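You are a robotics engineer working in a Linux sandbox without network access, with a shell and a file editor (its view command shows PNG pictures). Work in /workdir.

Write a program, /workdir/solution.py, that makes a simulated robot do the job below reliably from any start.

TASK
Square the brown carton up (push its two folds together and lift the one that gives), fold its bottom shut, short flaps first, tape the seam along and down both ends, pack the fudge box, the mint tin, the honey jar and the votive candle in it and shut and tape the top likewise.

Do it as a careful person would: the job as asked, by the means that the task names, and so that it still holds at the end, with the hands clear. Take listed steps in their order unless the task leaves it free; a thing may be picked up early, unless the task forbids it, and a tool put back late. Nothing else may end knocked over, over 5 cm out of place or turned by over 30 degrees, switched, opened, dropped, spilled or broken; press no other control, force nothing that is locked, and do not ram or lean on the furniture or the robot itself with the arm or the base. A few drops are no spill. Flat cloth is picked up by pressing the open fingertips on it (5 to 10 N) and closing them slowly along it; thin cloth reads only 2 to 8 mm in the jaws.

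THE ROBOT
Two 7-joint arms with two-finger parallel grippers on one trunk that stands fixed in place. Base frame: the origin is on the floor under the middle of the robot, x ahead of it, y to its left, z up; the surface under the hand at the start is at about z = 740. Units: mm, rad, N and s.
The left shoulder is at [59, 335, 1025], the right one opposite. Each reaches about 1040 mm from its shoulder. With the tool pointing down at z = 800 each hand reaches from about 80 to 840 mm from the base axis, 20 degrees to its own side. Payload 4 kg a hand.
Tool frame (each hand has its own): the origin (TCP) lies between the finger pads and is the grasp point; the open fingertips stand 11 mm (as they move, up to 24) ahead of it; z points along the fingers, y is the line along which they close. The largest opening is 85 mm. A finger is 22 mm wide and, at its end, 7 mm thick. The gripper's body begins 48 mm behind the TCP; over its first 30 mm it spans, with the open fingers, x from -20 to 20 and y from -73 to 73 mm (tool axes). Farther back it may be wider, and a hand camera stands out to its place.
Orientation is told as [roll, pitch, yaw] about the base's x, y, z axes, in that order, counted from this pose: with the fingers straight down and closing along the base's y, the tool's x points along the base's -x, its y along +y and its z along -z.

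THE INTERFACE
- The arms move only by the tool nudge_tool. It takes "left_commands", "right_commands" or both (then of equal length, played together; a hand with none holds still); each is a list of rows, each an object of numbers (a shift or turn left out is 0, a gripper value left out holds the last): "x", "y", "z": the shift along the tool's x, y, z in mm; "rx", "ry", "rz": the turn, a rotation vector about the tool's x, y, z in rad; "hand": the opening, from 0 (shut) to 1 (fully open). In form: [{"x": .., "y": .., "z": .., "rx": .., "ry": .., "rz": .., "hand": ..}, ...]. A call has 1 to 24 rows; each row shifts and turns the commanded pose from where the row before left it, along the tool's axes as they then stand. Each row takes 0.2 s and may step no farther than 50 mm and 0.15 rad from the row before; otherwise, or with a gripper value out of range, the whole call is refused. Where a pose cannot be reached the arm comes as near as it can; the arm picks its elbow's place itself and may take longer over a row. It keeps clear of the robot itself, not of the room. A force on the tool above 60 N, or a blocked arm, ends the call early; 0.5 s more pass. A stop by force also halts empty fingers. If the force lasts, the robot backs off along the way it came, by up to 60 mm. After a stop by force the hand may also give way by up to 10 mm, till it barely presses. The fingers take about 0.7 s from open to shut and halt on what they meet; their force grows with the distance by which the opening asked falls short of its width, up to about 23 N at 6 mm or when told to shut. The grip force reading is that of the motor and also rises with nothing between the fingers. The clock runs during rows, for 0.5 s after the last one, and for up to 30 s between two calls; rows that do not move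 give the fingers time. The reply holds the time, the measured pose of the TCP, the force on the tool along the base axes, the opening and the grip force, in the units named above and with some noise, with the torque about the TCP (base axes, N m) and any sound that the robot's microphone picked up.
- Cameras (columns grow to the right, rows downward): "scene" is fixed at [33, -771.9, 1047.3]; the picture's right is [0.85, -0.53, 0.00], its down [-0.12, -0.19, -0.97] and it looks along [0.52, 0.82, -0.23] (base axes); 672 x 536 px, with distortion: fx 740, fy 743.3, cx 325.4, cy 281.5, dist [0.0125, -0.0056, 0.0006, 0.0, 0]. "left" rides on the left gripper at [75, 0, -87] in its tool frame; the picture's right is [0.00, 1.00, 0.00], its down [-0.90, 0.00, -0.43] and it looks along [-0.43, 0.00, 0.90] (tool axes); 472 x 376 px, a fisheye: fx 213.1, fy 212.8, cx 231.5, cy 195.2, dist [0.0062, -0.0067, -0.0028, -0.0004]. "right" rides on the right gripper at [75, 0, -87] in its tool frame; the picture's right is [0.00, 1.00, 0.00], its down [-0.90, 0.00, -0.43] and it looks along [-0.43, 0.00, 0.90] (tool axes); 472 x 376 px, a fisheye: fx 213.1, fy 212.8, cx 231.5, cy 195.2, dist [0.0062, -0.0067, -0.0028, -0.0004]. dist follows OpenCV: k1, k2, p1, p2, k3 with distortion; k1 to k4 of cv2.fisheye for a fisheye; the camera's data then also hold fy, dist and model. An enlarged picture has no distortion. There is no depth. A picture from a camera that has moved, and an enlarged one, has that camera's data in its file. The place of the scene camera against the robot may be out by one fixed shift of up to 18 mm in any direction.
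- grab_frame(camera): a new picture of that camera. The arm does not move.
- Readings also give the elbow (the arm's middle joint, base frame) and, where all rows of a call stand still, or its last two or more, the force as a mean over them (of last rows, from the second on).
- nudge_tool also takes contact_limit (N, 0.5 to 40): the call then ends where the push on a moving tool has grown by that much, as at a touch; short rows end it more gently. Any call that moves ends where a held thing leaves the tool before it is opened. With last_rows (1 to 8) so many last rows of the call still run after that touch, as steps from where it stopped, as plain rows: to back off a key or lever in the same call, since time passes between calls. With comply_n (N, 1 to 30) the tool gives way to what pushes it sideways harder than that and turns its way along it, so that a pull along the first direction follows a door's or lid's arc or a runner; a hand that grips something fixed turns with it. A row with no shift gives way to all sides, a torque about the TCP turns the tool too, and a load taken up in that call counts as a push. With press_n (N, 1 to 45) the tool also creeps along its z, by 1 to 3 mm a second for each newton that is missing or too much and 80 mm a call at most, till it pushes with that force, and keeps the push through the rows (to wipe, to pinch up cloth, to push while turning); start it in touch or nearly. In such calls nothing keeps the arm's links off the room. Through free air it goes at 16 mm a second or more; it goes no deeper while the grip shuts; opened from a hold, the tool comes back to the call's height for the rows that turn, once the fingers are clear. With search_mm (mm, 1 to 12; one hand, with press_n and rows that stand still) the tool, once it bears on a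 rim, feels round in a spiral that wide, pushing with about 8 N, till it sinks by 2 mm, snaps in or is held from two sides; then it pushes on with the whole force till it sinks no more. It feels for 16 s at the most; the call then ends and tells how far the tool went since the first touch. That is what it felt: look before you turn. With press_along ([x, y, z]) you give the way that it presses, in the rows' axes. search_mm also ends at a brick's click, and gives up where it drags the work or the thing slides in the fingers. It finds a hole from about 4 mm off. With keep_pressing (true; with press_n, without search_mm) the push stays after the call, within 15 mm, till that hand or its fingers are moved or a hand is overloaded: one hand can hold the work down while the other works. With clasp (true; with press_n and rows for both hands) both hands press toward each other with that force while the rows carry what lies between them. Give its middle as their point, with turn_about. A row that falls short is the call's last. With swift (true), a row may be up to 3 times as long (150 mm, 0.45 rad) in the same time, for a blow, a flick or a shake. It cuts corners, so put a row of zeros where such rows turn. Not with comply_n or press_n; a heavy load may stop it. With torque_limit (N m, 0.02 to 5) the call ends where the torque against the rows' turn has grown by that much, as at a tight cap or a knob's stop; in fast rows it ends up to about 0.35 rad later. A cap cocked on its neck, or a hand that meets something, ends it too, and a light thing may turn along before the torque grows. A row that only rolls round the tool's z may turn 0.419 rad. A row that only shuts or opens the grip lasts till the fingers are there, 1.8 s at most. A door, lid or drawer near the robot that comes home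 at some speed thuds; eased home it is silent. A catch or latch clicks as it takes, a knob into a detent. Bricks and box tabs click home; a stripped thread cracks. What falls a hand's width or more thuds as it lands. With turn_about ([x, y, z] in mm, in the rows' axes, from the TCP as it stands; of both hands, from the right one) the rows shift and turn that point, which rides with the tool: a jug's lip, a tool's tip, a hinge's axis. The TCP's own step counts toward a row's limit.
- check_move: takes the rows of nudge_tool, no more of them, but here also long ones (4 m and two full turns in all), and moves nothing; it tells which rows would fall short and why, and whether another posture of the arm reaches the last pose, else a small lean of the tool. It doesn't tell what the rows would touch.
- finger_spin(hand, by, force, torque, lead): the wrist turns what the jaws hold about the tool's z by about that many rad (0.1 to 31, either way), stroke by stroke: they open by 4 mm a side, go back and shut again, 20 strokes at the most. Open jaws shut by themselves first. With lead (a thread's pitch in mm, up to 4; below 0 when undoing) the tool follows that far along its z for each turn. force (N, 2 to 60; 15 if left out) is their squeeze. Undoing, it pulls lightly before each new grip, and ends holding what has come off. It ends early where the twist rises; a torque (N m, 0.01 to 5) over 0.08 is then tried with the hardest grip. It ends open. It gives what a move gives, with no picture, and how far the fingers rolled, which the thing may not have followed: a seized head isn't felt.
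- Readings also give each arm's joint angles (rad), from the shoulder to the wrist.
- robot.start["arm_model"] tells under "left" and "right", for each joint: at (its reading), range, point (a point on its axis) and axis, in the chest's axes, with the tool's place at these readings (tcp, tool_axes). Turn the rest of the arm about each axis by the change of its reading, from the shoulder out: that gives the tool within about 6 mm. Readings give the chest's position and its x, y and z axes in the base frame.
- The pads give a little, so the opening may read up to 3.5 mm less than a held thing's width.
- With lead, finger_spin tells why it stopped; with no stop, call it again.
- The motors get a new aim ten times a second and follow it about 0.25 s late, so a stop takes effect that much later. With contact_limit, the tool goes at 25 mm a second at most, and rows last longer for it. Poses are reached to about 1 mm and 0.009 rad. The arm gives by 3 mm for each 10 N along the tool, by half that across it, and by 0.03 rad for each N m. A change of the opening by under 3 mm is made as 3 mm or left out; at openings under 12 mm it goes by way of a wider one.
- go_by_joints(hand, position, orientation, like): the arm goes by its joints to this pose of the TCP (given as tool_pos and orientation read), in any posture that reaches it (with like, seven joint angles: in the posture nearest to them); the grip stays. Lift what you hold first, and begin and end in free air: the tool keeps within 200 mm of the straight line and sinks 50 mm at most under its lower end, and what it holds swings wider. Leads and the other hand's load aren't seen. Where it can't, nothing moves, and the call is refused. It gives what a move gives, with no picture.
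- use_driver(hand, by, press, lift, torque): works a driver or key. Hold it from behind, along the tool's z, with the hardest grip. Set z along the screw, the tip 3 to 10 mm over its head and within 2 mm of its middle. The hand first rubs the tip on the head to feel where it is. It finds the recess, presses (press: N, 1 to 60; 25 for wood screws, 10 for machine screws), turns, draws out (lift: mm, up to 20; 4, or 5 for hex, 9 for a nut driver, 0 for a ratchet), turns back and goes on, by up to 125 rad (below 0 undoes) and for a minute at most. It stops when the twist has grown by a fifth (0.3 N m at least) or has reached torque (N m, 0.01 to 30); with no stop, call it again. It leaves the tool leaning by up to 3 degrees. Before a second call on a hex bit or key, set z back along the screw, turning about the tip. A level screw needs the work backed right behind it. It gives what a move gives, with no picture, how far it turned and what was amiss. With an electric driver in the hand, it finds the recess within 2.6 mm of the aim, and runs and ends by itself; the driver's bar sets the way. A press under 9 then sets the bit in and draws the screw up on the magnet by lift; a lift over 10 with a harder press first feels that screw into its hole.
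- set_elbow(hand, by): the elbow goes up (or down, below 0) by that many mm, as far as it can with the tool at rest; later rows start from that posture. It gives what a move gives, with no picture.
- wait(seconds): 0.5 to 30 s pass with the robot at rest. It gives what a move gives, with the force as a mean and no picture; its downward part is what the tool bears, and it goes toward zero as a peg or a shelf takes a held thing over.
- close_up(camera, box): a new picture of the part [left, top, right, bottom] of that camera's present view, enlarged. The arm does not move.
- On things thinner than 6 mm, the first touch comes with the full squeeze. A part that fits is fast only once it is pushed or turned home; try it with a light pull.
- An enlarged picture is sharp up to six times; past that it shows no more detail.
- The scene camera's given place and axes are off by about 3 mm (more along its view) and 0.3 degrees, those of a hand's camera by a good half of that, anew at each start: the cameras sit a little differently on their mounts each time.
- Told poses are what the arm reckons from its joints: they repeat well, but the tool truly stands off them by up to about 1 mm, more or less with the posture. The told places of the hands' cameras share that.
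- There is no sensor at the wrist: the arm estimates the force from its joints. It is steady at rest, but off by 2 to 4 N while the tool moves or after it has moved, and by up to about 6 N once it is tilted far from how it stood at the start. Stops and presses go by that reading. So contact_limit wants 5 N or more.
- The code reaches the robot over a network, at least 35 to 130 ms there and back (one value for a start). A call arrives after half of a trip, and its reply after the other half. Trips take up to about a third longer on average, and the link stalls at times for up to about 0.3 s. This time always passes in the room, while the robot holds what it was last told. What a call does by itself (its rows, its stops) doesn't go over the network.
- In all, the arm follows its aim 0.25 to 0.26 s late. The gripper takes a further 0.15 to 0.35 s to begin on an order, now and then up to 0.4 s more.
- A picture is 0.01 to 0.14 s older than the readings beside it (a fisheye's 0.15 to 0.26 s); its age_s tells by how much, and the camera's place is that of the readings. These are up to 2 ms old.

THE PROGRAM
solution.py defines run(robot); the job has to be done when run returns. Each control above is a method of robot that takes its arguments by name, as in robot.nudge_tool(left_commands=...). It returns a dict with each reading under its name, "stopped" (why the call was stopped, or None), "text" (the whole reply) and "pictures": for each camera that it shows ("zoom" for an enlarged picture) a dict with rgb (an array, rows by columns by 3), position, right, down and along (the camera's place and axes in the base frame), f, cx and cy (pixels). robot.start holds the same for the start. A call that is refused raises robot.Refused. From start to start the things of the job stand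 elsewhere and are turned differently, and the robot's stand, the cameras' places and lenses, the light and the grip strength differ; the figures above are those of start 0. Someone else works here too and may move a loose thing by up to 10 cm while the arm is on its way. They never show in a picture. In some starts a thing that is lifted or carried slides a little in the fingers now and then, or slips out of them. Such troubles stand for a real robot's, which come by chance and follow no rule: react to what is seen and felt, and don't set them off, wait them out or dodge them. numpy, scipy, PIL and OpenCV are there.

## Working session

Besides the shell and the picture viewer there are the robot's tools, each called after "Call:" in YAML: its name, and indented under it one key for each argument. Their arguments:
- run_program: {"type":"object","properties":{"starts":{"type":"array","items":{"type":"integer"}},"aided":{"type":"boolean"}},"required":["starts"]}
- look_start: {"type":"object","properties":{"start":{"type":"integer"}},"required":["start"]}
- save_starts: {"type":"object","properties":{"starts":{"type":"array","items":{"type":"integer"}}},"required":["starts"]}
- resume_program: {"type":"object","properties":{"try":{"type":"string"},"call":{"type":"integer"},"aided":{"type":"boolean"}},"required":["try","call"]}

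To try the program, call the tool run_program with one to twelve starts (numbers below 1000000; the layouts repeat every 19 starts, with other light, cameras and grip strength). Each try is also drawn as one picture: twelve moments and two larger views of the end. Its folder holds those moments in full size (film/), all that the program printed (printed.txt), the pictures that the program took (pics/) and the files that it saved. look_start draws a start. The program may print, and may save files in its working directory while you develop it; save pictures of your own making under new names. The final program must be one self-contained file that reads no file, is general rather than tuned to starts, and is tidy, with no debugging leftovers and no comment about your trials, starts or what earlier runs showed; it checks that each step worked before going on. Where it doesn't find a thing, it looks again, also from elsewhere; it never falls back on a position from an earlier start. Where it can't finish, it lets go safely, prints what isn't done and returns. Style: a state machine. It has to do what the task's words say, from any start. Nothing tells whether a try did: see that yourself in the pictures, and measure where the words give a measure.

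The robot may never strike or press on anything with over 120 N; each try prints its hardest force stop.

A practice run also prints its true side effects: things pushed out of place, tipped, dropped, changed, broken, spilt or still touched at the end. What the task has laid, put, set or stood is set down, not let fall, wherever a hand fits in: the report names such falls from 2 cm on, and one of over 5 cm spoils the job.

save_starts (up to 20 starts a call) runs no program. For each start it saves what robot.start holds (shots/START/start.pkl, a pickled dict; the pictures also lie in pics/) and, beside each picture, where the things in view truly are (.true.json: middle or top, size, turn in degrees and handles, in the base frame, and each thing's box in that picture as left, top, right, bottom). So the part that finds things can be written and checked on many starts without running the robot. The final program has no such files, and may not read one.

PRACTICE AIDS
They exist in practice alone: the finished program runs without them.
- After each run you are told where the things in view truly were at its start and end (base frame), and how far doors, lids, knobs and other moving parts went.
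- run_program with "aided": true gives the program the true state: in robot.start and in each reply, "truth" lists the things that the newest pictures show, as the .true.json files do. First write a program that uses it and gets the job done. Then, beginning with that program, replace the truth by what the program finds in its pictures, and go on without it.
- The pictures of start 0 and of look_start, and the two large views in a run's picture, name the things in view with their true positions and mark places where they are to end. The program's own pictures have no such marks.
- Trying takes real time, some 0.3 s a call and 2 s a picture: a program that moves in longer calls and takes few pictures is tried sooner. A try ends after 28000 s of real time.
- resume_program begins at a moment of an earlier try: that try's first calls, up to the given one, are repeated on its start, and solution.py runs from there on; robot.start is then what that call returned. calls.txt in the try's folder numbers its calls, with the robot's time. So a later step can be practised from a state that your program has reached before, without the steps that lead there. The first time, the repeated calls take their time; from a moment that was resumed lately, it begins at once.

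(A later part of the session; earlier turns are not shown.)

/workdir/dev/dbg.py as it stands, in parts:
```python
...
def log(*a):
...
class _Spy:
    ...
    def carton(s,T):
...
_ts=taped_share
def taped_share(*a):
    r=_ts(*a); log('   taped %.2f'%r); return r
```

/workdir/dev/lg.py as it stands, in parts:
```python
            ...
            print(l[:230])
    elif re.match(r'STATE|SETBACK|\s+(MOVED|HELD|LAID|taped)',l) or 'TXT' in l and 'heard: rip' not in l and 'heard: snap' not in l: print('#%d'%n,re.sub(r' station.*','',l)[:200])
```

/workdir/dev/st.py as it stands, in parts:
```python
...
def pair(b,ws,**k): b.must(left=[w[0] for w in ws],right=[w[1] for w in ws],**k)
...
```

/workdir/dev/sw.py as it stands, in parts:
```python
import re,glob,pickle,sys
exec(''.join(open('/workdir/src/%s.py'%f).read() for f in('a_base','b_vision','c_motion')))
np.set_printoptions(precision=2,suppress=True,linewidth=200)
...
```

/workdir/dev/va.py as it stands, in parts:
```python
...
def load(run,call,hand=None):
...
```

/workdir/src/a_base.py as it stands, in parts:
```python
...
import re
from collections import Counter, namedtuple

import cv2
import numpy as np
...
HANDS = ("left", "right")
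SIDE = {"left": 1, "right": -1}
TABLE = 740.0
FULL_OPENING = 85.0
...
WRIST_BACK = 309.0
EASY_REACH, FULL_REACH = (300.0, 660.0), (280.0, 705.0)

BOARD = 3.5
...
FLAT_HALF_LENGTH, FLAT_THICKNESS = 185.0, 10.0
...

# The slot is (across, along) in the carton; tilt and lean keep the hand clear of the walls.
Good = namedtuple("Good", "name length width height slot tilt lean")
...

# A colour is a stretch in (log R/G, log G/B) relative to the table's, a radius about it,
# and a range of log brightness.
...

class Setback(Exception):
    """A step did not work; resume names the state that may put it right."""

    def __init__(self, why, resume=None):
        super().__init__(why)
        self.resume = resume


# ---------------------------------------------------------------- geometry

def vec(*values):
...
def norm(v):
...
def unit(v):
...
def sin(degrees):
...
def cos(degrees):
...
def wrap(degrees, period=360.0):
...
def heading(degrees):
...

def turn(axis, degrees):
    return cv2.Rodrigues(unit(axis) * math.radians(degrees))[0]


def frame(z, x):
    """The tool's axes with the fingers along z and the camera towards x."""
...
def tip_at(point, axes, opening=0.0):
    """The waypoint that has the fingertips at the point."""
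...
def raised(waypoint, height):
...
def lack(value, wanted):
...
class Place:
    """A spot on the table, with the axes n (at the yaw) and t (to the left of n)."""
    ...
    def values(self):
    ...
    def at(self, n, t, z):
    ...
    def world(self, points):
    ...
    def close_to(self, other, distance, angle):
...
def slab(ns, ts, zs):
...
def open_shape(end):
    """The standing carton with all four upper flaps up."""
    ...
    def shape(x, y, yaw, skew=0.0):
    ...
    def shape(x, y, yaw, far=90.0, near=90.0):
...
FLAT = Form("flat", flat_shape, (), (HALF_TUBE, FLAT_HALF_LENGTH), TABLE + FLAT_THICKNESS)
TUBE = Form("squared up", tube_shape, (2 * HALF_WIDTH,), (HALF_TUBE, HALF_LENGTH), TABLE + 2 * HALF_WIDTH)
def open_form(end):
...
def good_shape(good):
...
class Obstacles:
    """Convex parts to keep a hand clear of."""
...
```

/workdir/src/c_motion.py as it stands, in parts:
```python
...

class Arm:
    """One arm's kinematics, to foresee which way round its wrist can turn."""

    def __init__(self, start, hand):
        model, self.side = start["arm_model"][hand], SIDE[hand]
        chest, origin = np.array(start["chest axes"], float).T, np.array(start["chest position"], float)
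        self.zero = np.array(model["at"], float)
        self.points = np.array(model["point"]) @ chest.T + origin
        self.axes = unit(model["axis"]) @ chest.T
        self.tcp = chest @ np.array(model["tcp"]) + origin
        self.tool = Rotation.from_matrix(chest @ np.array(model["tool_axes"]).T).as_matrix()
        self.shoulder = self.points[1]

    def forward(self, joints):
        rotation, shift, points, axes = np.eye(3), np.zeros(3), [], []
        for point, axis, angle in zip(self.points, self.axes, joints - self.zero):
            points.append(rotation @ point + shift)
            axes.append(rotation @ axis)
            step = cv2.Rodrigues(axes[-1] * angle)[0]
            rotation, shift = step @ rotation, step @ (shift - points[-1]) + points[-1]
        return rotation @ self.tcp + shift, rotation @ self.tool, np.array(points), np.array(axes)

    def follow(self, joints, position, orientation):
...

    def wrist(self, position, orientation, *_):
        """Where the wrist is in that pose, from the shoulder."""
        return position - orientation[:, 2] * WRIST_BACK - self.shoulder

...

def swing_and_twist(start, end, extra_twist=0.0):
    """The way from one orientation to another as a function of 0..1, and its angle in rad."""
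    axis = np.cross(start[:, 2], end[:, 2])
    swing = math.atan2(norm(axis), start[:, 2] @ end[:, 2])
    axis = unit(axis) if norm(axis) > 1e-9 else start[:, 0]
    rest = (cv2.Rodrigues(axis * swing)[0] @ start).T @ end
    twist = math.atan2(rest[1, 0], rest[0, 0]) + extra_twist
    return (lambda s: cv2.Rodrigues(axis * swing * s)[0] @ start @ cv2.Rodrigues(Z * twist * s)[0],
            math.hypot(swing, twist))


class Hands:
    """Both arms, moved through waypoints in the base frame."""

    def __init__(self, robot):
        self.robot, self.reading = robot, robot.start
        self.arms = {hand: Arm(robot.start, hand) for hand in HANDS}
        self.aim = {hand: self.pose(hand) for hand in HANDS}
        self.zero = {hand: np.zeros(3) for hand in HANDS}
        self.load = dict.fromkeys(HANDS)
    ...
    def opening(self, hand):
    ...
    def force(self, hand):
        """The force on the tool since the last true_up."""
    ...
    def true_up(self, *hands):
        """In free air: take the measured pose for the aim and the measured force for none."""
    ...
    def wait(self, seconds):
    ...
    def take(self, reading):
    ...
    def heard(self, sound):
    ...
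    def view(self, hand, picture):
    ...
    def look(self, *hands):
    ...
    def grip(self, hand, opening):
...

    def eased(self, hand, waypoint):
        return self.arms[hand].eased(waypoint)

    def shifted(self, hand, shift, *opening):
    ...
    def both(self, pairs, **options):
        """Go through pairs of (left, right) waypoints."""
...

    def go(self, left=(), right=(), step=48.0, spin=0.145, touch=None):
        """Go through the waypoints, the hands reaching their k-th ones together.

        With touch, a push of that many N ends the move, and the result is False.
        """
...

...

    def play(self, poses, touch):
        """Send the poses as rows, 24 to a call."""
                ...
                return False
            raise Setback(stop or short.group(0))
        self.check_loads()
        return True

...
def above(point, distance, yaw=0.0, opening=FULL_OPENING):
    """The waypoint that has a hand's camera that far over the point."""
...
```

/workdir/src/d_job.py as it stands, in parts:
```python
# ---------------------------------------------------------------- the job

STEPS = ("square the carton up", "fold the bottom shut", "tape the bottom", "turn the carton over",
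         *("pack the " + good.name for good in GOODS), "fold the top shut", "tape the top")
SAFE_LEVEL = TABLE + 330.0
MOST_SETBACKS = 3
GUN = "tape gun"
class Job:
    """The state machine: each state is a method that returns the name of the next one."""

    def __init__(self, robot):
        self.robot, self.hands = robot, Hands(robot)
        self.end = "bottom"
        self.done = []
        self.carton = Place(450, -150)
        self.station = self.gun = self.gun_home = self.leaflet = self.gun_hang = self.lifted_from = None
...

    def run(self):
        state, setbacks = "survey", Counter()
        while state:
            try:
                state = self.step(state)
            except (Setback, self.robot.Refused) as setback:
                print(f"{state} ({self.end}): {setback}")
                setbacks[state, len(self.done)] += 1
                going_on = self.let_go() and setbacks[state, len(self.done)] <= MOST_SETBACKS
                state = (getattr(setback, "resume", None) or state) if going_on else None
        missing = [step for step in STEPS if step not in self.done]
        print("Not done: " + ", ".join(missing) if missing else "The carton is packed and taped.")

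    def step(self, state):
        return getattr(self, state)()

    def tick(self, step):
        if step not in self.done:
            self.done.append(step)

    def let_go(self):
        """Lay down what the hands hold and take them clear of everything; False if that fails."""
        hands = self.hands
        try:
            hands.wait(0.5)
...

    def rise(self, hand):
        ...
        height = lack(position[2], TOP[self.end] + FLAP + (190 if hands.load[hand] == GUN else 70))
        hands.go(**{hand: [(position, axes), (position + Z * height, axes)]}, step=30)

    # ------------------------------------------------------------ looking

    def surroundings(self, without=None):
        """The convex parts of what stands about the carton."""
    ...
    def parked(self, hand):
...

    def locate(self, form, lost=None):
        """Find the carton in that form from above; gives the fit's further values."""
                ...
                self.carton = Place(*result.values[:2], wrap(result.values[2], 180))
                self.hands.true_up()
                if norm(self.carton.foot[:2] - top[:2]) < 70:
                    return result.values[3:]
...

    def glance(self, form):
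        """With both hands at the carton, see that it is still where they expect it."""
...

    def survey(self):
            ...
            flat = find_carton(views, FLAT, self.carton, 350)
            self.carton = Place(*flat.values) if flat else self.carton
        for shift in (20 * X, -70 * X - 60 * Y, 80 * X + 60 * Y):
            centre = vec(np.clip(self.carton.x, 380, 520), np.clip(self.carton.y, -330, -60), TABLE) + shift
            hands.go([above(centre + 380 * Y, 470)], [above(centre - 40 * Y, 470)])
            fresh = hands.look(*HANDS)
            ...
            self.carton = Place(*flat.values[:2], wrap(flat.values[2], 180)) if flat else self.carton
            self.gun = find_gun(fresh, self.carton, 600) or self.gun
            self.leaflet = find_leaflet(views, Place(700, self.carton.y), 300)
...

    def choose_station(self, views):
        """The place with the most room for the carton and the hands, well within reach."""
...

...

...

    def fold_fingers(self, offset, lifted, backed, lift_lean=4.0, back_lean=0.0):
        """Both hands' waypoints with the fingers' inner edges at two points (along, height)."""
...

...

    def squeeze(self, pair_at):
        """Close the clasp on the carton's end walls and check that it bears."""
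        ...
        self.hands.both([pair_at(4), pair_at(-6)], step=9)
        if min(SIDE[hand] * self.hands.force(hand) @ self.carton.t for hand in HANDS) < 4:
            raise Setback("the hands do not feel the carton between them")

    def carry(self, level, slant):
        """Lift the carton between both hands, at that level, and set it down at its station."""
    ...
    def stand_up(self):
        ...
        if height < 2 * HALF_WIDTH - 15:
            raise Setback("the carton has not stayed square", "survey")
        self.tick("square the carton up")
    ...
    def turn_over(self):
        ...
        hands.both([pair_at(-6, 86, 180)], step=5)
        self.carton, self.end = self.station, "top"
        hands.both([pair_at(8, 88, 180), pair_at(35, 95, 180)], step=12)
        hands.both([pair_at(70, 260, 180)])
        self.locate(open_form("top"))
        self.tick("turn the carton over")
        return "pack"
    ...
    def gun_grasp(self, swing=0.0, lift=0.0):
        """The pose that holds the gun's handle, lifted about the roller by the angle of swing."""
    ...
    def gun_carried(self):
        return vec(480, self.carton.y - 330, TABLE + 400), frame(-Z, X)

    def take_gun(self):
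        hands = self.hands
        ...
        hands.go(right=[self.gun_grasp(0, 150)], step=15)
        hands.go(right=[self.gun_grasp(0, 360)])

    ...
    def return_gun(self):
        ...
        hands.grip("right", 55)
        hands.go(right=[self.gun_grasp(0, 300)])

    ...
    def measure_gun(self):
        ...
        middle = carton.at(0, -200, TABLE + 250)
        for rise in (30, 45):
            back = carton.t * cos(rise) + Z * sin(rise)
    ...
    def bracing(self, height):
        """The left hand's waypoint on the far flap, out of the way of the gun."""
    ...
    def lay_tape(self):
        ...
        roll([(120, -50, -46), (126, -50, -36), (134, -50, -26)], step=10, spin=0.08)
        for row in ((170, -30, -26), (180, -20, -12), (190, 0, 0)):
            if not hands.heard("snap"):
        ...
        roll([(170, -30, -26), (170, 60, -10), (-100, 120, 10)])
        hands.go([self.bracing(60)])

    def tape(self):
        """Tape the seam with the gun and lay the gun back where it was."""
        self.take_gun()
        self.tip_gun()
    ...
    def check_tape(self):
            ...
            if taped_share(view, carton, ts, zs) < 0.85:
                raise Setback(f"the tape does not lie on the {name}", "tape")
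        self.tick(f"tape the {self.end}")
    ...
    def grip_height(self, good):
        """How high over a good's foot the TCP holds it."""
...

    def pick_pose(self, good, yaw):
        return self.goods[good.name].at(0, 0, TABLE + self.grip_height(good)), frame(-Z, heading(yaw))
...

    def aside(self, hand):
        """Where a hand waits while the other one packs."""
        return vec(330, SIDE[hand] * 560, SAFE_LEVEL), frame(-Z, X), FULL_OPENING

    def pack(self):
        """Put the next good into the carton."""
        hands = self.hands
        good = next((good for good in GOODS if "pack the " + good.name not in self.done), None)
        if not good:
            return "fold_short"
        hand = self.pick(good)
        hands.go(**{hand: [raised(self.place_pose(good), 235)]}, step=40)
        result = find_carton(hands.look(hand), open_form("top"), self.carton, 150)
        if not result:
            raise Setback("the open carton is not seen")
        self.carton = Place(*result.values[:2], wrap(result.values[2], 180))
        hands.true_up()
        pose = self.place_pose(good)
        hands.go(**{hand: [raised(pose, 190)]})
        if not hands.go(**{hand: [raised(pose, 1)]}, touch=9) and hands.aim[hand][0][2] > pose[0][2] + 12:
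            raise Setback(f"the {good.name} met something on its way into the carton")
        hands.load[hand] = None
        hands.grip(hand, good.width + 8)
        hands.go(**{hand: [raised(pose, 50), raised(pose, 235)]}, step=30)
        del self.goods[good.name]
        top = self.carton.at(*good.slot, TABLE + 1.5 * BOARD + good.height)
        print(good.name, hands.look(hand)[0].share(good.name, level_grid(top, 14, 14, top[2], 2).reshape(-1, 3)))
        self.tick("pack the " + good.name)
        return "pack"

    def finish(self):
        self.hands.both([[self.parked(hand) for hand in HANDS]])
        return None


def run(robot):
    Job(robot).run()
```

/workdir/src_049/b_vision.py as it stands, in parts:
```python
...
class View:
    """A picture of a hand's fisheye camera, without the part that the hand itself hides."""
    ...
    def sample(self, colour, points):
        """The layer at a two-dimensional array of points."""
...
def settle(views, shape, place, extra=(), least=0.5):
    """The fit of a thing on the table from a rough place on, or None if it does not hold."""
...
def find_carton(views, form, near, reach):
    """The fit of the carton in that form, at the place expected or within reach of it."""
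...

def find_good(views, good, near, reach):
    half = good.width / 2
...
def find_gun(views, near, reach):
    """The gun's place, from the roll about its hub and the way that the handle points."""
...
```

```bash
cd /workdir; python3 - <<'E'
import re
def sub(f,a,b,n=1):
    s=open(f).read(); assert s.count(a)>=1,(f,a[:60]); assert n==0 or s.count(a)==n,(s.count(a),a[:60]); open(f,'w').write(s.replace(a,b))
def between(f,a,b,new):
    s=open(f).read(); i=s.index(a); j=s.index(b,i); open(f,'w').write(s[:i]+new+s[j:])
A,B,C,D=('src/%s.py'%n for n in('a_base','b_vision','c_motion','d_job'))
# ---------------- base
between(A,"# The slot is (across","# A colour is",'''# The slot is (across, along) in the carton. To keep clear of the walls the hand tilts across
# the carton and leans along it.
Good = namedtuple("Good", "name length width height slot tilt lean")
GOODS = (
    Good("fudge box", 92.0, 50.0, 30.0, (-27.0, 14.0), -15.0, 11.0),
    Good("mint tin", None, 52.0, 25.0, (0.0, -66.0), 0.0, 15.0),
    Good("honey jar", None, 44.0, 42.0, (32.0, 26.0), 17.0, 7.0),
    Good("votive candle", None, 44.0, 39.0, (32.0, -26.0), 17.0, 7.0),
)

# How the carton is opened: its angle, how far it is rolled on the table, the squeeze, where its
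# lowest fold lies, how far the backing finger reaches past its fold, and both fingers' leans.
Bend = namedtuple("Bend", "opened rolled squeeze hinge overlap back_lean lift_lean")
LIFTING = ((8, 8, 14, -35, 0, 0, 4), (12, 12, 10, -35, 0, 0, 4), (20, 20, 6, -37, 0, 0, 4))
OPENING = ((25, 12, 6, -45, 0, 0, 4), (30, 0, 5, -55, 0, 0, 4), (45, 0, 4, -65, 2, 8, 4),
           (60, 0, 4, -75, 6, 16, 6), (75, 0, 4, -75, 12, 20, 14), (90, 2, 4, -75, 20, 22, 28),
           (105, 15, 4, -75, 20, 20, 32), (120, 30, 4, -75, 20, 18, 32), (130, 40, 4, -75, 20, 15, 32),
           (135, 45, 7, -75, 20, 15, 32))
EASING = ((120, 30, 3, -75, 20, 18, 32), (105, 15, 2, -75, 20, 20, 32), (90, 3, 0, -75, 20, 22, 30),
          (75, 3, -3, -75, 20, 22, 25))

''')
between(A,"class Setback","# ------",'''class Setback(Exception):
    """A step did not work."""


class OutOfReach(Setback):
    """An arm fell short of its waypoint."""


''')
sub(A,'''def turn(axis, degrees):''','''def bearing(v):
    return math.degrees(math.atan2(v[1], v[0]))


def turn(axis, degrees):''')
# ---------------- motion
between(C,"class Arm:","    def wrist(",'''class Arm:
    """What one arm can reach."""

    def __init__(self, start, hand):
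        model, chest = start["arm_model"][hand], np.array(start["chest axes"], float)
        self.shoulder = model["point"][1] @ chest + start["chest position"]
        self.roll_sense = np.sign(np.dot(model["axis"][6], model["tool_axes"][2]))
        self.middle_roll = 12.0 * SIDE[hand]

    def roll(self, position, orientation):
        """How far the wrist is rolled in a pose with the fingers down and the elbow up."""
        roll = bearing(self.wrist(position, orientation)) - bearing(orientation[:, 0])
        return self.middle_roll + wrap(roll - self.middle_roll)

''')
between(C,"def swing_and_twist","class Hands",'''def swing_and_twist(start, end):
    """The axis and angle that point one orientation's fingers as another's, and the roll left."""
    axis = np.cross(start[:, 2], end[:, 2])
    swing = math.degrees(math.atan2(norm(axis), start[:, 2] @ end[:, 2]))
    axis = axis if norm(axis) > 1e-9 else start[:, 0]
    return axis, swing, bearing((turn(axis, swing) @ start).T @ end[:, 0])


''')
between(C,"    def go(self","    def play(",'''    def go(self, left=(), right=(), step=48.0, spin=8.3, touch=None):
        """Go through the waypoints, the hands reaching their k-th ones together.

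        No row is longer than step or turns by more than spin. With touch, a push of that
        many N ends the move, and the result is False.
        """
        legs = {hand: self.legs(hand, way) for hand, way in zip(HANDS, (left, right)) if len(way)}
        poses = {hand: [] for hand in legs}
        for together in zip_longest(*legs.values()):
            count = max(max(1, math.ceil(max(leg.length / step, leg.angle / spin) - 1e-6))
                        for leg in together if leg)
            for hand, leg in zip(legs, together):
                poses[hand] += [leg.pose((k + 1) / count) if leg else poses[hand][-1] for k in range(count)]
        return self.play(poses, touch)

    def legs(self, hand, way):
        """The legs between the waypoints: the long way round where the wrist's stop is between."""
        arm, legs = self.arms[hand], []
        roll = arm.roll_sense * math.degrees(self.reading[hand + "_joint angles"][6])
        for start, end in zip([self.aim[hand], *way], way):
            leg = Leg(start, end)
            roll += leg.twist
            if end[1][2, 2] < -0.8:
                wanted = arm.roll(*end[:2])
                turns = round((wanted - roll) / 360)
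                if leg.angle > 40:
                    leg.twist, roll = leg.twist + 360 * turns, wanted
                else:
                    roll = wanted - 360 * turns
            legs.append(leg)
        return legs

''')
between(C,"def swing_and_twist","class Hands",'''class Leg:
    """The way between two waypoints: a straight line, a swing of the fingers and a twist about them."""

    def __init__(self, start, end):
        self.start, self.end = start, end
        axis = np.cross(start[1][:, 2], end[1][:, 2])
        self.axis = axis if norm(axis) > 1e-9 else X
        self.swing = math.degrees(math.atan2(norm(axis), start[1][:, 2] @ end[1][:, 2]))
        self.twist = bearing((turn(self.axis, self.swing) @ start[1]).T @ end[1][:, 0])
        self.length = norm(end[0] - start[0])

    @property
    def angle(self):
        return math.hypot(self.swing, self.twist)

    def pose(self, share):
        return (self.start[0] + (self.end[0] - self.start[0]) * share,
                turn(self.axis, self.swing * share) @ self.start[1] @ turn(Z, self.twist * share), *self.end[2:])


''')
sub(A,"from collections import Counter, namedtuple\n","from collections import Counter, namedtuple\nfrom itertools import product, zip_longest\n")
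sub(C,"raise Setback(stop or short.group(0))","raise Setback(stop) if stop else OutOfReach(short.group(0))")
sub(C,'''    def eased(self, hand''','''    def twisted(self, hand):
        """Whether the arm has turned over at its shoulder or its wrist."""
        return np.abs(self.reading[hand + "_joint angles"])[[2, 4]].max() > 1.7

    def untwist(self, hand):
        """Give the arm its usual posture, with the hand where it is."""
        self.take(self.robot.go_by_joints(hand=hand, position=self.reading[hand + "_tool_pos"],
                                          orientation=self.reading[hand + "_orientation"], like=USUAL_POSTURE))
        self.true_up(hand)

    def eased(self, hand''')
sub(A,"EASY_REACH, FULL_REACH","USUAL_POSTURE = [0.0, 0.3, 0.0, 1.5, 0.0, 1.3, 0.0]\nEASY_REACH, FULL_REACH")
s=open(D).read()
for a,b in(("0.12","7"),("0.06","3.5"),("0.08","4.6"),("0.1","5.7")): s=re.sub(r"spin=%s\b"%a.replace('.','\\.'),"spin="+b,s)
open(D,'w').write(s)
# ---------------- job
between(D,"    def run(self):","    def tick(",'''    def run(self):
        state, setbacks = "survey", Counter()
        while state:
            self.resume = state
            try:
                state = self.step(state)
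            except (Setback, self.robot.Refused) as setback:
                print(f"{state} ({self.end}): {setback}")
                setbacks[state, len(self.done)] += 1
                going_on = self.let_go() and setbacks[state, len(self.done)] <= MOST_SETBACKS
                state = self.resume if going_on else None
        missing = [step for step in STEPS if step not in self.done]
        print("Not done: " + ", ".join(missing) if missing else "The carton is packed and taped.")

    def step(self, state):
        return getattr(self, state)()

''')
sub(D,'''    """The state machine: each state is a method that returns the name of the next one."""''','''    """The state machine: each state is a method that returns the name of the next one.

    After a setback the hands let go, and the job goes on with the state named in resume.
    """''')
sub(D,'''        self.done = []
''','''        self.done, self.resume = [], None
''')
sub(D,'''        hands.go(**{hand: [(position, axes), (position + Z * height, axes)]}, step=30)
''','''        try:
            hands.go(**{hand: [(position, axes), (position + Z * height, axes)]}, step=30)
        except OutOfReach:
            hands.go(**{hand: [hands.eased(hand, (position + Z * height, axes))]}, step=30)
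''')
between(D,"    def locate(","    def glance(",'''    def aside(self, hand):
        """Where a hand is well away from the carton."""
        return vec(330, SIDE[hand] * 560, SAFE_LEVEL + 30), frame(-Z, X), FULL_OPENING

    def look_down(self, point, distance):
        """A picture from over the point, with the left hand parked."""
        hands = self.hands
        poses = {"left": [self.parked("left")], "right": [hands.eased("right", above(point, distance))]}
        hands.go(**poses)
        for hand in filter(hands.twisted, HANDS):
            hands.go(**{hand: [self.aside(hand)]})
            with suppress(self.robot.Refused):
                hands.untwist(hand)
            hands.go(**poses)
        views = hands.look("right")
        hands.true_up()
        return views

    def overviews(self):
        """Pairs of pictures of the whole table, from one place after another."""
        for shift in (20 * X, -70 * X - 60 * Y, 80 * X + 60 * Y):
            centre = vec(np.clip(self.carton.x, 380, 520), np.clip(self.carton.y, -330, -60), TABLE) + shift
            self.hands.go([above(centre + 380 * Y, 470)], [above(centre - 40 * Y, 470)])
            yield self.hands.look(*HANDS)

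    def locate(self, form):
        """Find the carton in that form from above; gives the fit's further values."""
        for distance, shift in ((210, 0 * X), (300, -40 * X), (330, 50 * X - 60 * Y)):
            top = self.carton.at(0, 0, form.level) + shift
            result = find_carton(self.look_down(top, distance), form, self.carton, 170)
            if result:
                self.carton = carton_place(result)
                if norm(self.carton.foot[:2] - top[:2]) < 70:
                    return result.values[3:]
        raise Setback(f"the carton is not seen {form.name}")

''')
sub(A,"from itertools","from contextlib import suppress\nfrom itertools")
sub(B,'''def find_good(''','''def carton_place(result):
    return Place(*result.values[:2], wrap(result.values[2], 180))


def find_good(''')
between(D,"        for shift in (20 * X, -70 * X - 60 * Y, 80 * X + 60 * Y):\n            centre = vec(np.clip(self.carton.x, 380, 520), np.clip(self.carton.y, -330, -60), TABLE) + shift\n            hands.go","            self.gun = find_gun",'''        for fresh in self.overviews():
            views += fresh
            flat = find_carton(fresh[1:], FLAT, self.carton, 350)
            self.carton = carton_place(flat) if flat else self.carton
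''')
sub(D,"self.carton = Place(*flat.values) if flat else self.carton","self.carton = carton_place(flat) if flat else self.carton")
sub(D,'''    def choose_station(''','''    def reassess(self):
        """See how far the carton has been erected, and go on from there."""
        forms = {"survey": FLAT, "stand_up": TUBE, "fold_short": open_form("bottom")}
        for shift in (0 * X, -60 * X, 50 * X - 60 * Y):
            views = self.look_down(self.carton.at(0, 0, TABLE) + shift, 480)
            fits = {state: find_carton(views, form, self.carton, 200) for state, form in forms.items()}
            if any(fits.values()):
                state = max(filter(fits.get, fits), key=lambda name: fits[name].support)
                self.carton = carton_place(fits[state])
                return state
        raise Setback("the carton is neither flat nor squared up")

    def choose_station(''')
between(D,"    def fold_fingers(","    def squeeze(",'''    def fold_fingers(self, stance, lifted, backed, lift_lean=4.0, back_lean=0.0):
        """Both hands' waypoints with the fingers' inner edges at two points (along, height).

        The stance is how far beyond the folds' middle the fingers are, and how far they pitch.
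        """
        carton, (offset, pitch), pair = self.carton, stance, []
        along = carton.t * self.side
        for (v, z), lean, outward in ((lifted, lift_lean, along), (backed, back_lean, -along)):
            axes = turn(carton.n * self.side, -lean) @ turn(carton.t, pitch) @ frame(-Z, outward)
            edge = carton.at(offset, 0, TABLE + z + 5 * sin(abs(pitch))) + along * v
            pair.append(tip_at(edge + axes[:, 0] * 11, axes))
        return pair[::self.side]

    def beside_folds(self, stance, height):
        return self.fold_fingers(stance, (FLAT_HALF_LENGTH + 7, height), (-FLAT_HALF_LENGTH - 7, height))

    def bending_fingers(self, stance, bend):
        """The fingers at the folds of the carton as it opens."""
        short = bend.opened - bend.rolled
        lifted = vec(bend.hinge, BOARD) + 220 * vec(cos(bend.rolled), sin(bend.rolled))
        backed = vec(bend.hinge, BOARD) + 150 * vec(-cos(short), sin(short))
        across = unit(backed - lifted) * bend.squeeze
        lifted += across + BOARD * vec(max(sin(bend.rolled), sin(min(short, 90))), -1)
        lifted[1] = max(lifted[1], 1.5 + 11 * sin(bend.lift_lean))
        slope = max(bend.back_lean, short - 90)
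        backed -= across + BOARD * vec(sin(short), cos(short)) + bend.overlap * vec(sin(slope), cos(slope))
        return self.fold_fingers(stance, lifted, backed, bend.lift_lean, bend.back_lean)

    def choose_stance(self):
        """The stance at the flat carton's folds with room for both hands, within their reach."""
        things = Obstacles(self.surroundings())

        def cost(stance):
            pairs = [self.beside_folds(stance, 10)]
            pairs += [self.bending_fingers(stance, Bend(*row)) for row in OPENING[2::3] + EASING[-2:]]
            strain = sum(self.hands.arms[hand].strain(way) for hand, way in zip(HANDS, zip(*pairs)))
            room = min(things.room(*pose) for pose in pairs[0])
            return lack(room, 6) + strain + abs(stance[0]) / 20 + abs(stance[1]) / 3
        return min(product(range(-40, 41, 10), range(-12, 13, 4)), key=cost)

    def square_up(self):
        """Push the folds together, lift the one that gives and bend the carton past square."""
        hands, fold, self.resume = self.hands, FLAT_HALF_LENGTH, "survey"
        for _ in range(4):
            stance = self.choose_stance()
            hands.both([self.beside_folds(stance, 90)])
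            result = settle(hands.look(*HANDS), flat_shape, self.carton, least=0.4)
            if not result:
                raise Setback("the flat carton is not where it was")
            before, self.carton = self.carton, carton_place(result)
            if self.carton.close_to(before, 12, 4):
                break
        hands.both([self.beside_folds(stance, z) for z in (70, 18)], step=25)
        self.glance(FLAT)
        self.resume = "reassess"
        hands.both([self.fold_fingers(stance, (fold + gap, z), (-fold - gap, 1)) for gap, z in
                    ((7, 1.5), (-4, 1.5), (-8, 16.5), (-14, 16.5))], step=5)
        self.check_squeeze()
        for rows, step in ((LIFTING, 8), (OPENING, 13)):
            hands.both([self.bending_fingers(stance, Bend(*row)) for row in rows], step=step)
        hands.wait(3)
        hands.both([self.bending_fingers(stance, Bend(*row)) for row in EASING], step=18)
        lifter, backer = HANDS[::self.side]
        along = self.carton.t * self.side
        hands.go(**{lifter: [hands.shifted(lifter, along * v + Z * z) for v, z in ((10, 0), (25, 30), (50, 240))],
                    backer: [hands.shifted(backer, -along * v + Z * z) for v, z in ((10, 0), (20, 30), (40, 130))]})
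        self.carton = Place(*self.carton.at(0, 7 * self.side, 0)[:2], self.carton.yaw)
        return "stand_up"

    def check_squeeze(self):
        if min(SIDE[hand] * self.hands.force(hand) @ self.carton.t for hand in HANDS) < 4:
            raise Setback("the hands do not feel the carton between them")

''')
sub(D,'''        if min(SIDE[hand] * self.hands.force(hand) @ self.carton.t for hand in HANDS) < 4:
            raise Setback("the hands do not feel the carton between them")

    def carry''','''        self.check_squeeze()

    def carry''')
sub(D,'''        hands = self.hands
        height, = self.locate(TUBE, "survey")''','''        hands, self.resume = self.hands, "reassess"
        height, = self.locate(TUBE)''')
sub(D,'''stayed square", "survey")''','''stayed square")''')
sub(D,'''        self.carton, self.end = self.station, "top"
''','''        self.carton, self.end, self.resume = self.station, "top", "check_open"
''')
sub(D,'''        self.locate(open_form("top"))
        self.tick("turn the carton over")''','''        return "check_open"

    def check_open(self):
        self.locate(open_form("top"))
        self.tick("turn the carton over")''')
# gun
between(D,"    def take_gun(","        hands.true_up()\n        for lift in (50, 0)",'''    def over_gun(self, lift):
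        return self.hands.eased("right", (*self.gun_grasp(0, lift), 55))

    def seek_gun(self):
        """Look for the gun all over the table."""
        for views in self.overviews():
            place = find_gun(views, self.carton, 650)
            if place:
                self.gun = place
                return "tape"
        raise Setback("the tape gun is not found")

    def take_gun(self):
        hands = self.hands
        for _ in range(4):
            hands.go([self.parked("left")], [self.over_gun(300), self.over_gun(160)])
            before, place = self.gun, find_gun(hands.look("right"), self.gun, 220)
            if not place:
                self.resume = "seek_gun"
                raise Setback("the tape gun is not where it was")
            self.gun = place
            if place.close_to(before, 20, 8):
                break
''')
sub(D,"hands.go(right=[self.gun_grasp(0, 360)])",'hands.go(right=[hands.eased("right", self.gun_grasp(0, 360))])')
sub(D,"hands.go(right=[self.gun_carried(), self.gun_grasp(42, 210), self.gun_grasp(42, 28)], spin=7)",'''hands.go(right=[self.gun_carried(), hands.eased("right", self.gun_grasp(42, 210)), self.gun_grasp(42, 28)],
                 spin=7)''')
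sub(D,"hands.go(right=[self.gun_grasp(0, 300)])","hands.go(right=[self.gun_grasp(0, 80), self.over_gun(300)])")
sub(D,"return vec(480, self.carton.y - 330, TABLE + 400), frame(-Z, X)",'return self.hands.eased("right", (vec(480, self.carton.y - 330, TABLE + 400), frame(-Z, X)))')
sub(D,"for rise in (30, 45):","for rise in (40, 28):")
between(D,"        for row in ((170, -30, -26), (180","        hands.go([self.bracing(60)])",'''        roll([(170, -30, -26)], step=15)
        roll([(170, 60, -10), (-100, 120, 10)])
''')
sub(D,'''        hands.go([self.bracing(60)])
''','''        hands.go([self.bracing(60)])
        self.resume = "check_tape"
        if not hands.heard("snap"):
            raise Setback("the tape was not heard to part")
''')
sub(D,'''                raise Setback(f"the tape does not lie on the {name}", "tape")''','''                self.resume = "tape"
                raise Setback(f"the tape does not lie on the {name}")''')
# packing
between(D,"    def pick_pose(","    def finish(",'''    def leaning(self, good, camera):
        """The hand's axes at a good: it leans to the camera's side or away, as it will in the carton."""
        return frame(-Z * cos(good.lean) + np.sign(good.slot[1]) * camera * sin(good.lean), camera)

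    def pick_pose(self, good, yaw):
        return self.goods[good.name].at(0, 0, TABLE + self.grip_height(good)), self.leaning(good, heading(yaw))

    def place_pose(self, good, lift):
        """The pose with the good that high over its slot; higher up it is over the carton's middle."""
        carton, (across, along), share = self.carton, good.slot, np.clip((170 - lift) / 120, 0, 1)
        tilt = good.tilt * share
        height = 1.5 * BOARD + lift + self.grip_height(good) * cos(tilt) + good.width / 2 * sin(abs(tilt))
        return (carton.at(across * share, along, TABLE + height),
                turn(carton.t, -tilt) @ self.leaning(good, -np.sign(along) * carton.t))

    def choose_grasp(self, good):
        """The hand and the yaw with the most room about the good, within that arm's reach."""
        things = Obstacles(self.surroundings(good) + open_shape("top")(*self.carton.values))
        place, inside = self.goods[good.name], [self.place_pose(good, lift) for lift in (50, CARRY_LIFT)]

        def cost(grasp):
            arm, pose = self.hands.arms[grasp[0]], self.pick_pose(good, grasp[1])
            room = min(things.room(*raised(pose, z), good.width + 22) for z in (0, 40, 80, 120))
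            strain = arm.strain([pose, raised(pose, CARRY_LIFT), *inside])
            roll = abs(arm.roll(*pose) - arm.middle_roll)
            return lack(room, 15) + 2 * strain + roll / 25 + lack(150, roll) / 3 - SIDE[grasp[0]]
        return min(product(HANDS, (place.yaw, place.yaw + 180) if good.length else range(0, 360, 15)), key=cost)

    def approach(self, good):
        """Bring a hand over the good till it is seen where it is expected; gives the hand and its yaw."""
        hands = self.hands
        for _ in range(4):
            hand, yaw = self.choose_grasp(good)
            other, pose = HANDS[hand == "left"], (*self.pick_pose(good, yaw), FULL_OPENING)
            ways = {h: [hands.shifted(h, Z * lack(hands.aim[h][0][2], TABLE + CARRY_LIFT + 20))] for h in HANDS}
            ways[other] += [self.aside(other)]
            ways[hand] += [ways[hand][0]] * (norm(hands.aim[other][0] - pose[0]) < 350)
            ways[hand] += [raised(pose, CARRY_LIFT), raised(pose, 100)]
            hands.go(**ways)
            before = self.goods.pop(good.name)
            place = find_good(hands.look(hand), good, before, 170)
            if not place:
                raise Setback(f"the {good.name} is not where it was")
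            self.goods[good.name] = place
            if place.close_to(before, 15, 15 if good.length else 90):
                return hand, yaw + wrap(place.yaw - yaw, 180) if good.length else yaw
        raise Setback(f"the {good.name} is not seen twice in one place")

    def pick(self, good):
        """Take the good from the table; gives the hand that holds it."""
        hands, (hand, yaw) = self.hands, self.approach(good)
        place = self.goods[good.name]
        pose = self.lifted_from = self.pick_pose(good, yaw)
        hands.true_up()
        for lift in (45, 0):
            if not hands.go(**{hand: [(*raised(pose, lift), good.width + 22)]}, touch=10):
                raise Setback(f"the fingers met something at the {good.name}")
            result = settle(hands.look(hand), good_shape(good), place, least=0.4)
            if not result or not place.close_to(Place(*result.values), 10, 8 if good.length else 90):
                raise Setback(f"the {good.name} has been moved")
        hands.grip(hand, 0)
        if abs(hands.opening(hand) - good.width) > 5:
            hands.grip(hand, good.width + 22)
            raise Setback(f"the fingers did not shut on the {good.name}")
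        hands.load[hand] = good.name
        hands.go(**{hand: [raised(pose, 40), raised(pose, CARRY_LIFT)]}, step=35)
        return hand

    def put_back(self, hand):
        """Set a good down where it was taken from."""
        hands, pose = self.hands, self.lifted_from
        hands.go(**{hand: [raised(pose, CARRY_LIFT), raised(pose, 70)]})
        hands.go(**{hand: [pose]}, touch=9)
        hands.load[hand] = None
        hands.grip(hand, hands.opening(hand) + 22)
        hands.go(**{hand: [raised(pose, CARRY_LIFT)]})

    def see_into_carton(self, hand):
        """A picture from over the open carton, which also tells where that stands."""
        views = self.hands.look(hand)
        result = find_carton(views, open_form("top"), self.carton, 150)
        if not result:
            raise Setback("the open carton is not seen")
        self.carton = carton_place(result)
        self.hands.true_up()
        return views

    def next_good(self):
        return next((good for good in GOODS if "pack the " + good.name not in self.done), None)

    def seek_good(self):
        """Look for the next good all over the table, and then in the carton."""
        good = self.next_good()
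        for views in self.overviews():
            place = find_good(views, good, Place(470, self.carton.y + 150), 500)
            if place:
                self.goods[good.name] = place
                return "pack"
        self.locate(open_form("top"))
        if not lies_inside(self.hands.look("right")[0], good, self.carton):
            raise Setback(f"the {good.name} is not found")
        self.tick("pack the " + good.name)
        return "pack"

    def pack(self):
        """Put the next good into the carton."""
        hands, good = self.hands, self.next_good()
        if not good:
            return "fold_short"
        if good.name not in self.goods:
            return "seek_good"
        hand = self.pick(good)
        hands.go(**{hand: [self.place_pose(good, CARRY_LIFT)]}, step=40)
        self.see_into_carton(hand)
        way = [self.place_pose(good, lift) for lift in (CARRY_LIFT, 170, 50, 1)]
        hands.go(**{hand: way[:1]})
        if not hands.go(**{hand: way[1:]}, touch=9) and hands.aim[hand][0][2] > way[-1][0][2] + 12:
            raise Setback(f"the {good.name} met something on its way into the carton")
        hands.load[hand] = None
        del self.goods[good.name]
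        hands.grip(hand, good.width + 8)
        hands.go(**{hand: way[-2::-1]}, step=30)
        if not lies_inside(self.see_into_carton(hand)[0], good, self.carton):
            raise Setback(f"the {good.name} is not seen in the carton")
        self.tick("pack the " + good.name)
        return "pack"

''')
sub(D,"MOST_SETBACKS = 3","CARRY_LIFT = 200.0\nMOST_SETBACKS = 3")
sub(B,'''def taped_share(''','''def colour_inside(view, good, carton):
    """The greatest share of the good's colour in a patch of its size over the carton's floor."""
    grid = carton.world(slab(range(-60, 61, 2), range(-96, 97, 2), (TABLE + BOARD + good.height,)))
    grid = grid.reshape(61, -1, 3)
    return cv2.blur(view.sample(good.name, grid) * view.sample("seen", grid), (15, 15)).max()


def lies_inside(view, good, carton):
    return colour_inside(view, good, carton) > 0.25


def taped_share(''')
E
grep -n "aside" src/d_job.py; python3 dev/b.py; cat > dev/t3.py <<'E'
import pickle,glob,sys,json
exec(''.join(open(f).read() for f in sorted(glob.glob('/workdir/src/*.py'))))
np.set_printoptions(precision=2,suppress=True,linewidth=200)
for k in(0,5,10):
  run='048' if k==0 else '049'
  for f in sorted(glob.glob('/workdir/runs/%s_start%d/v_*.pkl'%(run,k))):
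    p,ref,pos,ax,op,_,T=pickle.load(open(f,'rb'))
    n=int(f.split('v_')[1][:3])
    if not T or 'left wall' not in T or 'right wall' not in T or 'brown carton' not in T: continue
    m=(np.array(T['left wall']['centre'])+T['right wall']['centre'])/2
    if abs(m[2]-792)>4 or norm(pos[:2]-m[:2])>110 or T.get('left top',{}).get('now',0)>20: continue
    c=Place(m[0],m[1],T['brown carton']['yaw']+90); v=View(p,ref,pos,ax,op)
    print(k,n,'op%.0f'%op,np.array([colour_inside(v,g,c) for g in GOODS]),[int(g.name in T and norm(np.array(T[g.name]['centre'])[:2]-m[:2])<110 and T[g.name]['centre'][2]<800) for g in GOODS])
E
python3 dev/t3.py
```

```text
96:    def aside(self, hand):
106:            hands.go(**{hand: [self.aside(hand)]})
619:            ways[other] += [self.aside(other)]
0 196 op85 [0.02 0.   0.02 0.  ] [0, 0, 0, 0]
0 212 op50 [1.   0.   0.03 0.01] [0, 0, 0, 0]
0 219 op58 [0.98 0.   0.01 0.  ] [1, 0, 0, 0]
0 235 op52 [0.98 0.   0.01 0.  ] [1, 0, 0, 0]
0 242 op61 [0.98 0.71 0.   0.  ] [1, 1, 0, 0]
0 258 op43 [0.97 0.85 0.   0.  ] [1, 1, 0, 0]
0 265 op52 [0.98 0.86 1.   0.  ] [1, 1, 1, 0]
0 281 op44 [0.98 0.59 1.   0.  ] [1, 1, 1, 0]
0 288 op52 [0.98 0.56 1.   0.77] [1, 1, 1, 1]
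0 291 op85 [0.95 0.77 1.   0.88] [1, 1, 1, 1]
5 137 op85 [0.   0.   0.06 0.  ] [0, 0, 0, 0]
5 153 op50 [0.94 0.   0.06 0.04] [0, 0, 0, 0]
5 160 op58 [0.97 0.   0.03 0.  ] [1, 0, 0, 0]
5 176 op52 [0.98 0.   0.02 0.  ] [1, 0, 0, 0]
5 183 op61 [0.97 0.72 0.03 0.01] [1, 1, 0, 0]
5 199 op44 [0.98 0.79 0.03 0.01] [1, 1, 0, 0]
5 206 op53 [0.98 0.79 1.   0.  ] [1, 1, 1, 0]
5 222 op44 [0.99 0.69 1.   0.01] [1, 1, 1, 0]
5 229 op53 [0.98 0.7  1.   0.72] [1, 1, 1, 1]
5 232 op85 [0.95 0.79 1.   0.9 ] [1, 1, 1, 1]
10 136 op85 [0.01 0.   0.02 0.  ] [0, 0, 0, 0]
10 152 op50 [0.99 0.   0.01 0.05] [0, 0, 0, 0]
10 159 op58 [0.98 0.   0.   0.  ] [1, 0, 0, 0]
10 175 op52 [0.97 0.   0.   0.  ] [1, 0, 0, 0]
10 182 op60 [0.98 0.72 0.   0.  ] [1, 1, 0, 0]
10 198 op44 [0.99 0.78 0.   0.  ] [1, 1, 0, 0]
10 205 op53 [0.99 0.76 1.   0.01] [1, 1, 1, 0]
10 221 op44 [0.97 0.76 1.   0.  ] [1, 1, 1, 0]
10 228 op52 [0.98 0.77 1.   0.84] [1, 1, 1, 1]
10 231 op85 [0.92 0.8  1.   0.82] [1, 1, 1, 1]
```

```bash
cd /workdir; python3 - <<'E'
D='src/d_job.py'; s=open(D).read()
i=s.index("            ways = {h: [hands.shifted"); j=s.index("            before = self.goods.pop")
s=s[:i]+'''            hands.both([[hands.shifted(h, Z * lack(hands.aim[h][0][2], TABLE + CARRY_LIFT + 20)) for h in HANDS]])
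            hands.go(**{other: [self.aside(other)]})
            hands.go(**{hand: [raised(pose, CARRY_LIFT), raised(pose, 100)]})
'''+s[j:]
open(D,'w').write(s)
E
cat > dev/t4.py <<'E'
import pickle,glob,sys,json,time
exec(''.join(open(f).read() for f in sorted(glob.glob('/workdir/src/*.py'))))
sys.path.insert(0,'/workdir/dev'); from layouts import things
np.set_printoptions(precision=0,suppress=True,linewidth=200)
class R: Refused=KeyError
class V:
    def sample(s,c,g): return np.ones(g.shape[:2],np.float32)
for k in range(19):
    r=R(); r.start=pickle.load(open('/workdir/shots/%d/start.pkl'%k,'rb')); j=Job(r); T=things(k)
    c=T['brown carton']; a=c['yaw']; m=np.array(c['centre'][:2])+75*heading(a)[:2]; j.carton=Place(*m,a+90)
    g=T.get('green tape gun'); j.gun=Place(*g['centre'][:2],g['yaw']) if g else Place(m[0]+40,m[1]-350,0)
    l=T.get('leaflet'); j.leaflet=Place(*(np.array(l['centre'][:2])-96*heading(l['yaw']+90)[:2]),l['yaw']+90) if l else None
    for G in GOODS: j.goods[G.name]=Place(*T[G.name]['centre'][:2],T[G.name]['yaw'])
    t=time.time(); j.station=j.choose_station([V()]); t1=time.time()-t; t=time.time(); st=j.choose_stance(); t2=time.time()-t
    P=[j.beside_folds(st,10)]+[j.bending_fingers(st,Bend(*x)) for x in OPENING+EASING]
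    d=[[norm(j.hands.arms[h].wrist(*p[i])) for p in P] for i,h in enumerate(HANDS)]
    out='%d st%s stance%s room%.0f L%.0f-%.0f R%.0f-%.0f |'%(k,np.array(j.station.values[:2]),st,min(Obstacles(j.surroundings()).room(*p) for p in P[0]),min(d[0]),max(d[0]),min(d[1]),max(d[1]))
    j.carton=j.station; t=time.time()
    for G in GOODS:
        h,y=j.choose_grasp(G); A=j.hands.arms[h]; p=j.pick_pose(G,y); O=Obstacles(j.surroundings(G)+open_shape('top')(*j.carton.values))
        out+=' %s r%.0f d%.0f/%.0f q%.0f/%.0f;'%(h[0],min(O.room(*raised(p,z),G.width+22) for z in(0,40,80,120)),norm(A.wrist(*raised(p,200))),max(norm(A.wrist(*j.place_pose(G,z))) for z in(50,200)),A.roll(*p),A.roll(*j.place_pose(G,1)))
        del j.goods[G.name]
    print(out,'%.1f %.1f %.1f'%(t1,t2,time.time()-t))
print([j.hands.arms[h].roll_sense for h in HANDS],j.hands.arms['left'].shoulder)
E
python3 dev/t4.py
```

```text
0 st[ 440. -200.] stance(0, 0) room39 L410-501 R401-443 | l r22 d545/651 q-5/40; l r20 d553/690 q9/-144; l r39 d468/661 q10/37; l r46 d600/698 q11/-146; 0.0 0.1 0.1
1 st[ 440. -200.] stance(20, 8) room17 L531-552 R281-447 | l r27 d524/651 q67/40; l r40 d571/691 q14/-144; l r49 d629/662 q5/37; l r46 d487/698 q16/-146; 0.0 0.1 0.1
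2 st[ 440. -280.] stance(0, 0) room6 L548-661 R519-579 | r r44 d679/473 q54/104; r r40 d702/456 q-47/-80; r r25 d550/477 q-17/112; r r46 d574/465 q-17/-76; 0.0 0.1 0.1
3 st[ 440. -200.] stance(0, 0) room39 L366-460 R361-418 | l r27 d487/650 q59/40; l r37 d508/690 q13/-144; l r49 d391/661 q16/36; l r46 d703/698 q32/-146; 0.0 0.1 0.1
4 st[ 390. -160.] stance(0, 0) room26 L342-410 R311-433 | l r32 d555/591 q13/39; l r40 d481/631 q13/-146; r r49 d591/485 q-7/133; l r46 d440/639 q18/-149; 0.0 0.1 0.1
5 st[ 450. -250.] stance(0, 0) room16 L488-601 R395-442 | l r18 d588/690 q77/38; r r40 d693/470 q-50/-76; l r21 d516/700 q15/34; r r46 d525/479 q-17/-72; 0.0 0.1 0.1
6 st[ 440. -200.] stance(0, 0) room30 L431-514 R387-440 | r r44 d598/503 q-24/113; l r35 d692/690 q-85/-144; l r49 d622/661 q14/37; l r46 d444/698 q10/-146; 0.0 0.1 0.1
7 st[ 440. -200.] stance(0, 0) room27 L596-620 R347-478 | l r44 d535/650 q57/40; l r27 d604/690 q10/-144; l r30 d605/661 q16/37; l r46 d703/698 q66/-146; 0.0 0.1 0.1
8 st[ 440. -200.] stance(0, 0) room39 L365-445 R331-420 | l r44 d558/651 q-44/40; l r40 d499/691 q15/-144; l r49 d479/662 q8/37; r r46 d651/483 q-18/-63; 0.0 0.1 0.1
9 st[ 420. -140.] stance(-20, 0) room7 L507-527 R486-629 | l r44 d489/596 q-48/43; l r40 d502/634 q11/-142; l r37 d626/607 q7/38; l r46 d622/642 q6/-145; 0.0 0.1 0.1
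10 st[ 440. -190.] stance(0, 0) room34 L488-536 R408-509 | l r44 d676/644 q84/41; l r40 d602/683 q11/-143; l r49 d624/655 q12/37; l r46 d547/691 q11/-145; 0.0 0.1 0.1
11 st[ 440. -240.] stance(-20, 0) room3 L351-482 R330-366 | l r34 d417/679 q-43/38; r r40 d697/463 q-57/-74; l r49 d409/689 q9/34; r r45 d611/472 q-9/-70; 0.0 0.1 0.1
12 st[ 440. -260.] stance(0, 0) room38 L537-614 R495-523 | l r44 d677/694 q-15/37; r r36 d663/462 q-10/-77; l r22 d525/705 q-8/33; r r46 d701/471 q-153/-73; 0.0 0.1 0.1
13 st[ 410. -270.] stance(-40, -4) room5 L337-475 R298-355 | l r44 d562/684 q16/34; r r40 d690/431 q-13/-77; l r49 d513/696 q7/30; r r39 d627/441 q-16/-73; 0.0 0.1 0.1
14 st[ 390. -210.] stance(0, 4) room39 L280-406 R379-399 | l r26 d591/630 q-6/36; l r25 d463/672 q8/-148; l r49 d467/641 q15/32; l r46 d436/680 q18/-151; 0.0 0.1 0.1
15 st[ 440. -200.] stance(0, 0) room26 L453-557 R473-492 | l r44 d582/649 q1/40; l r16 d520/689 q10/-144; l r49 d502/660 q7/36; l r46 d441/697 q19/-146; 0.0 0.1 0.1
16 st[ 430. -230.] stance(0, 0) room17 L474-572 R418-432 | l r44 d572/665 q-60/38; r r28 d694/456 q-7/-72; l r49 d490/676 q20/34; r r46 d567/465 q-17/-67; 0.0 0.1 0.1
17 st[ 440. -210.] stance(-40, 0) room13 L465-560 R372-388 | r r44 d546/500 q26/111; l r20 d610/697 q-24/-144; l r49 d394/668 q16/36; l r42 d637/705 q12/-147; 0.0 0.1 0.1
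18 st[ 440. -210.] stance(0, 0) room6 L486-556 R347-411 | l r44 d572/656 q85/39; l r40 d418/697 q11/-145; l r33 d547/667 q18/36; l r19 d654/704 q-7/-147; 0.0 0.1 0.1
[np.float64(1.0), np.float64(-1.0)] [  61.  335. 1025.]
```

```bash
cd /workdir; cat >> dev/dbg.py <<'E'

_ci=colour_inside
def colour_inside(*a):
    r=_ci(*a); log('   inside %.2f'%r); return r
_legs=Hands.legs
def _lg(self,hand,way):
    L=_legs(self,hand,way)
    for l in L:
        if abs(l.twist)>181: log('   LONG',hand,'%.0f'%l.twist)
    return L
Hands.legs=_lg
_ut=Hands.untwist
def _u(self,hand): log('   UNTWIST',hand,self.reading[hand+'_joint angles']); _ut(self,hand)
Hands.untwist=_u
E
sed -i "s/(MOVED|HELD|LAID|taped)/(MOVED|HELD|LAID|taped|inside|UNTWIST)/" dev/lg.py; python3 dev/b.py
```

```text
(no output)
```

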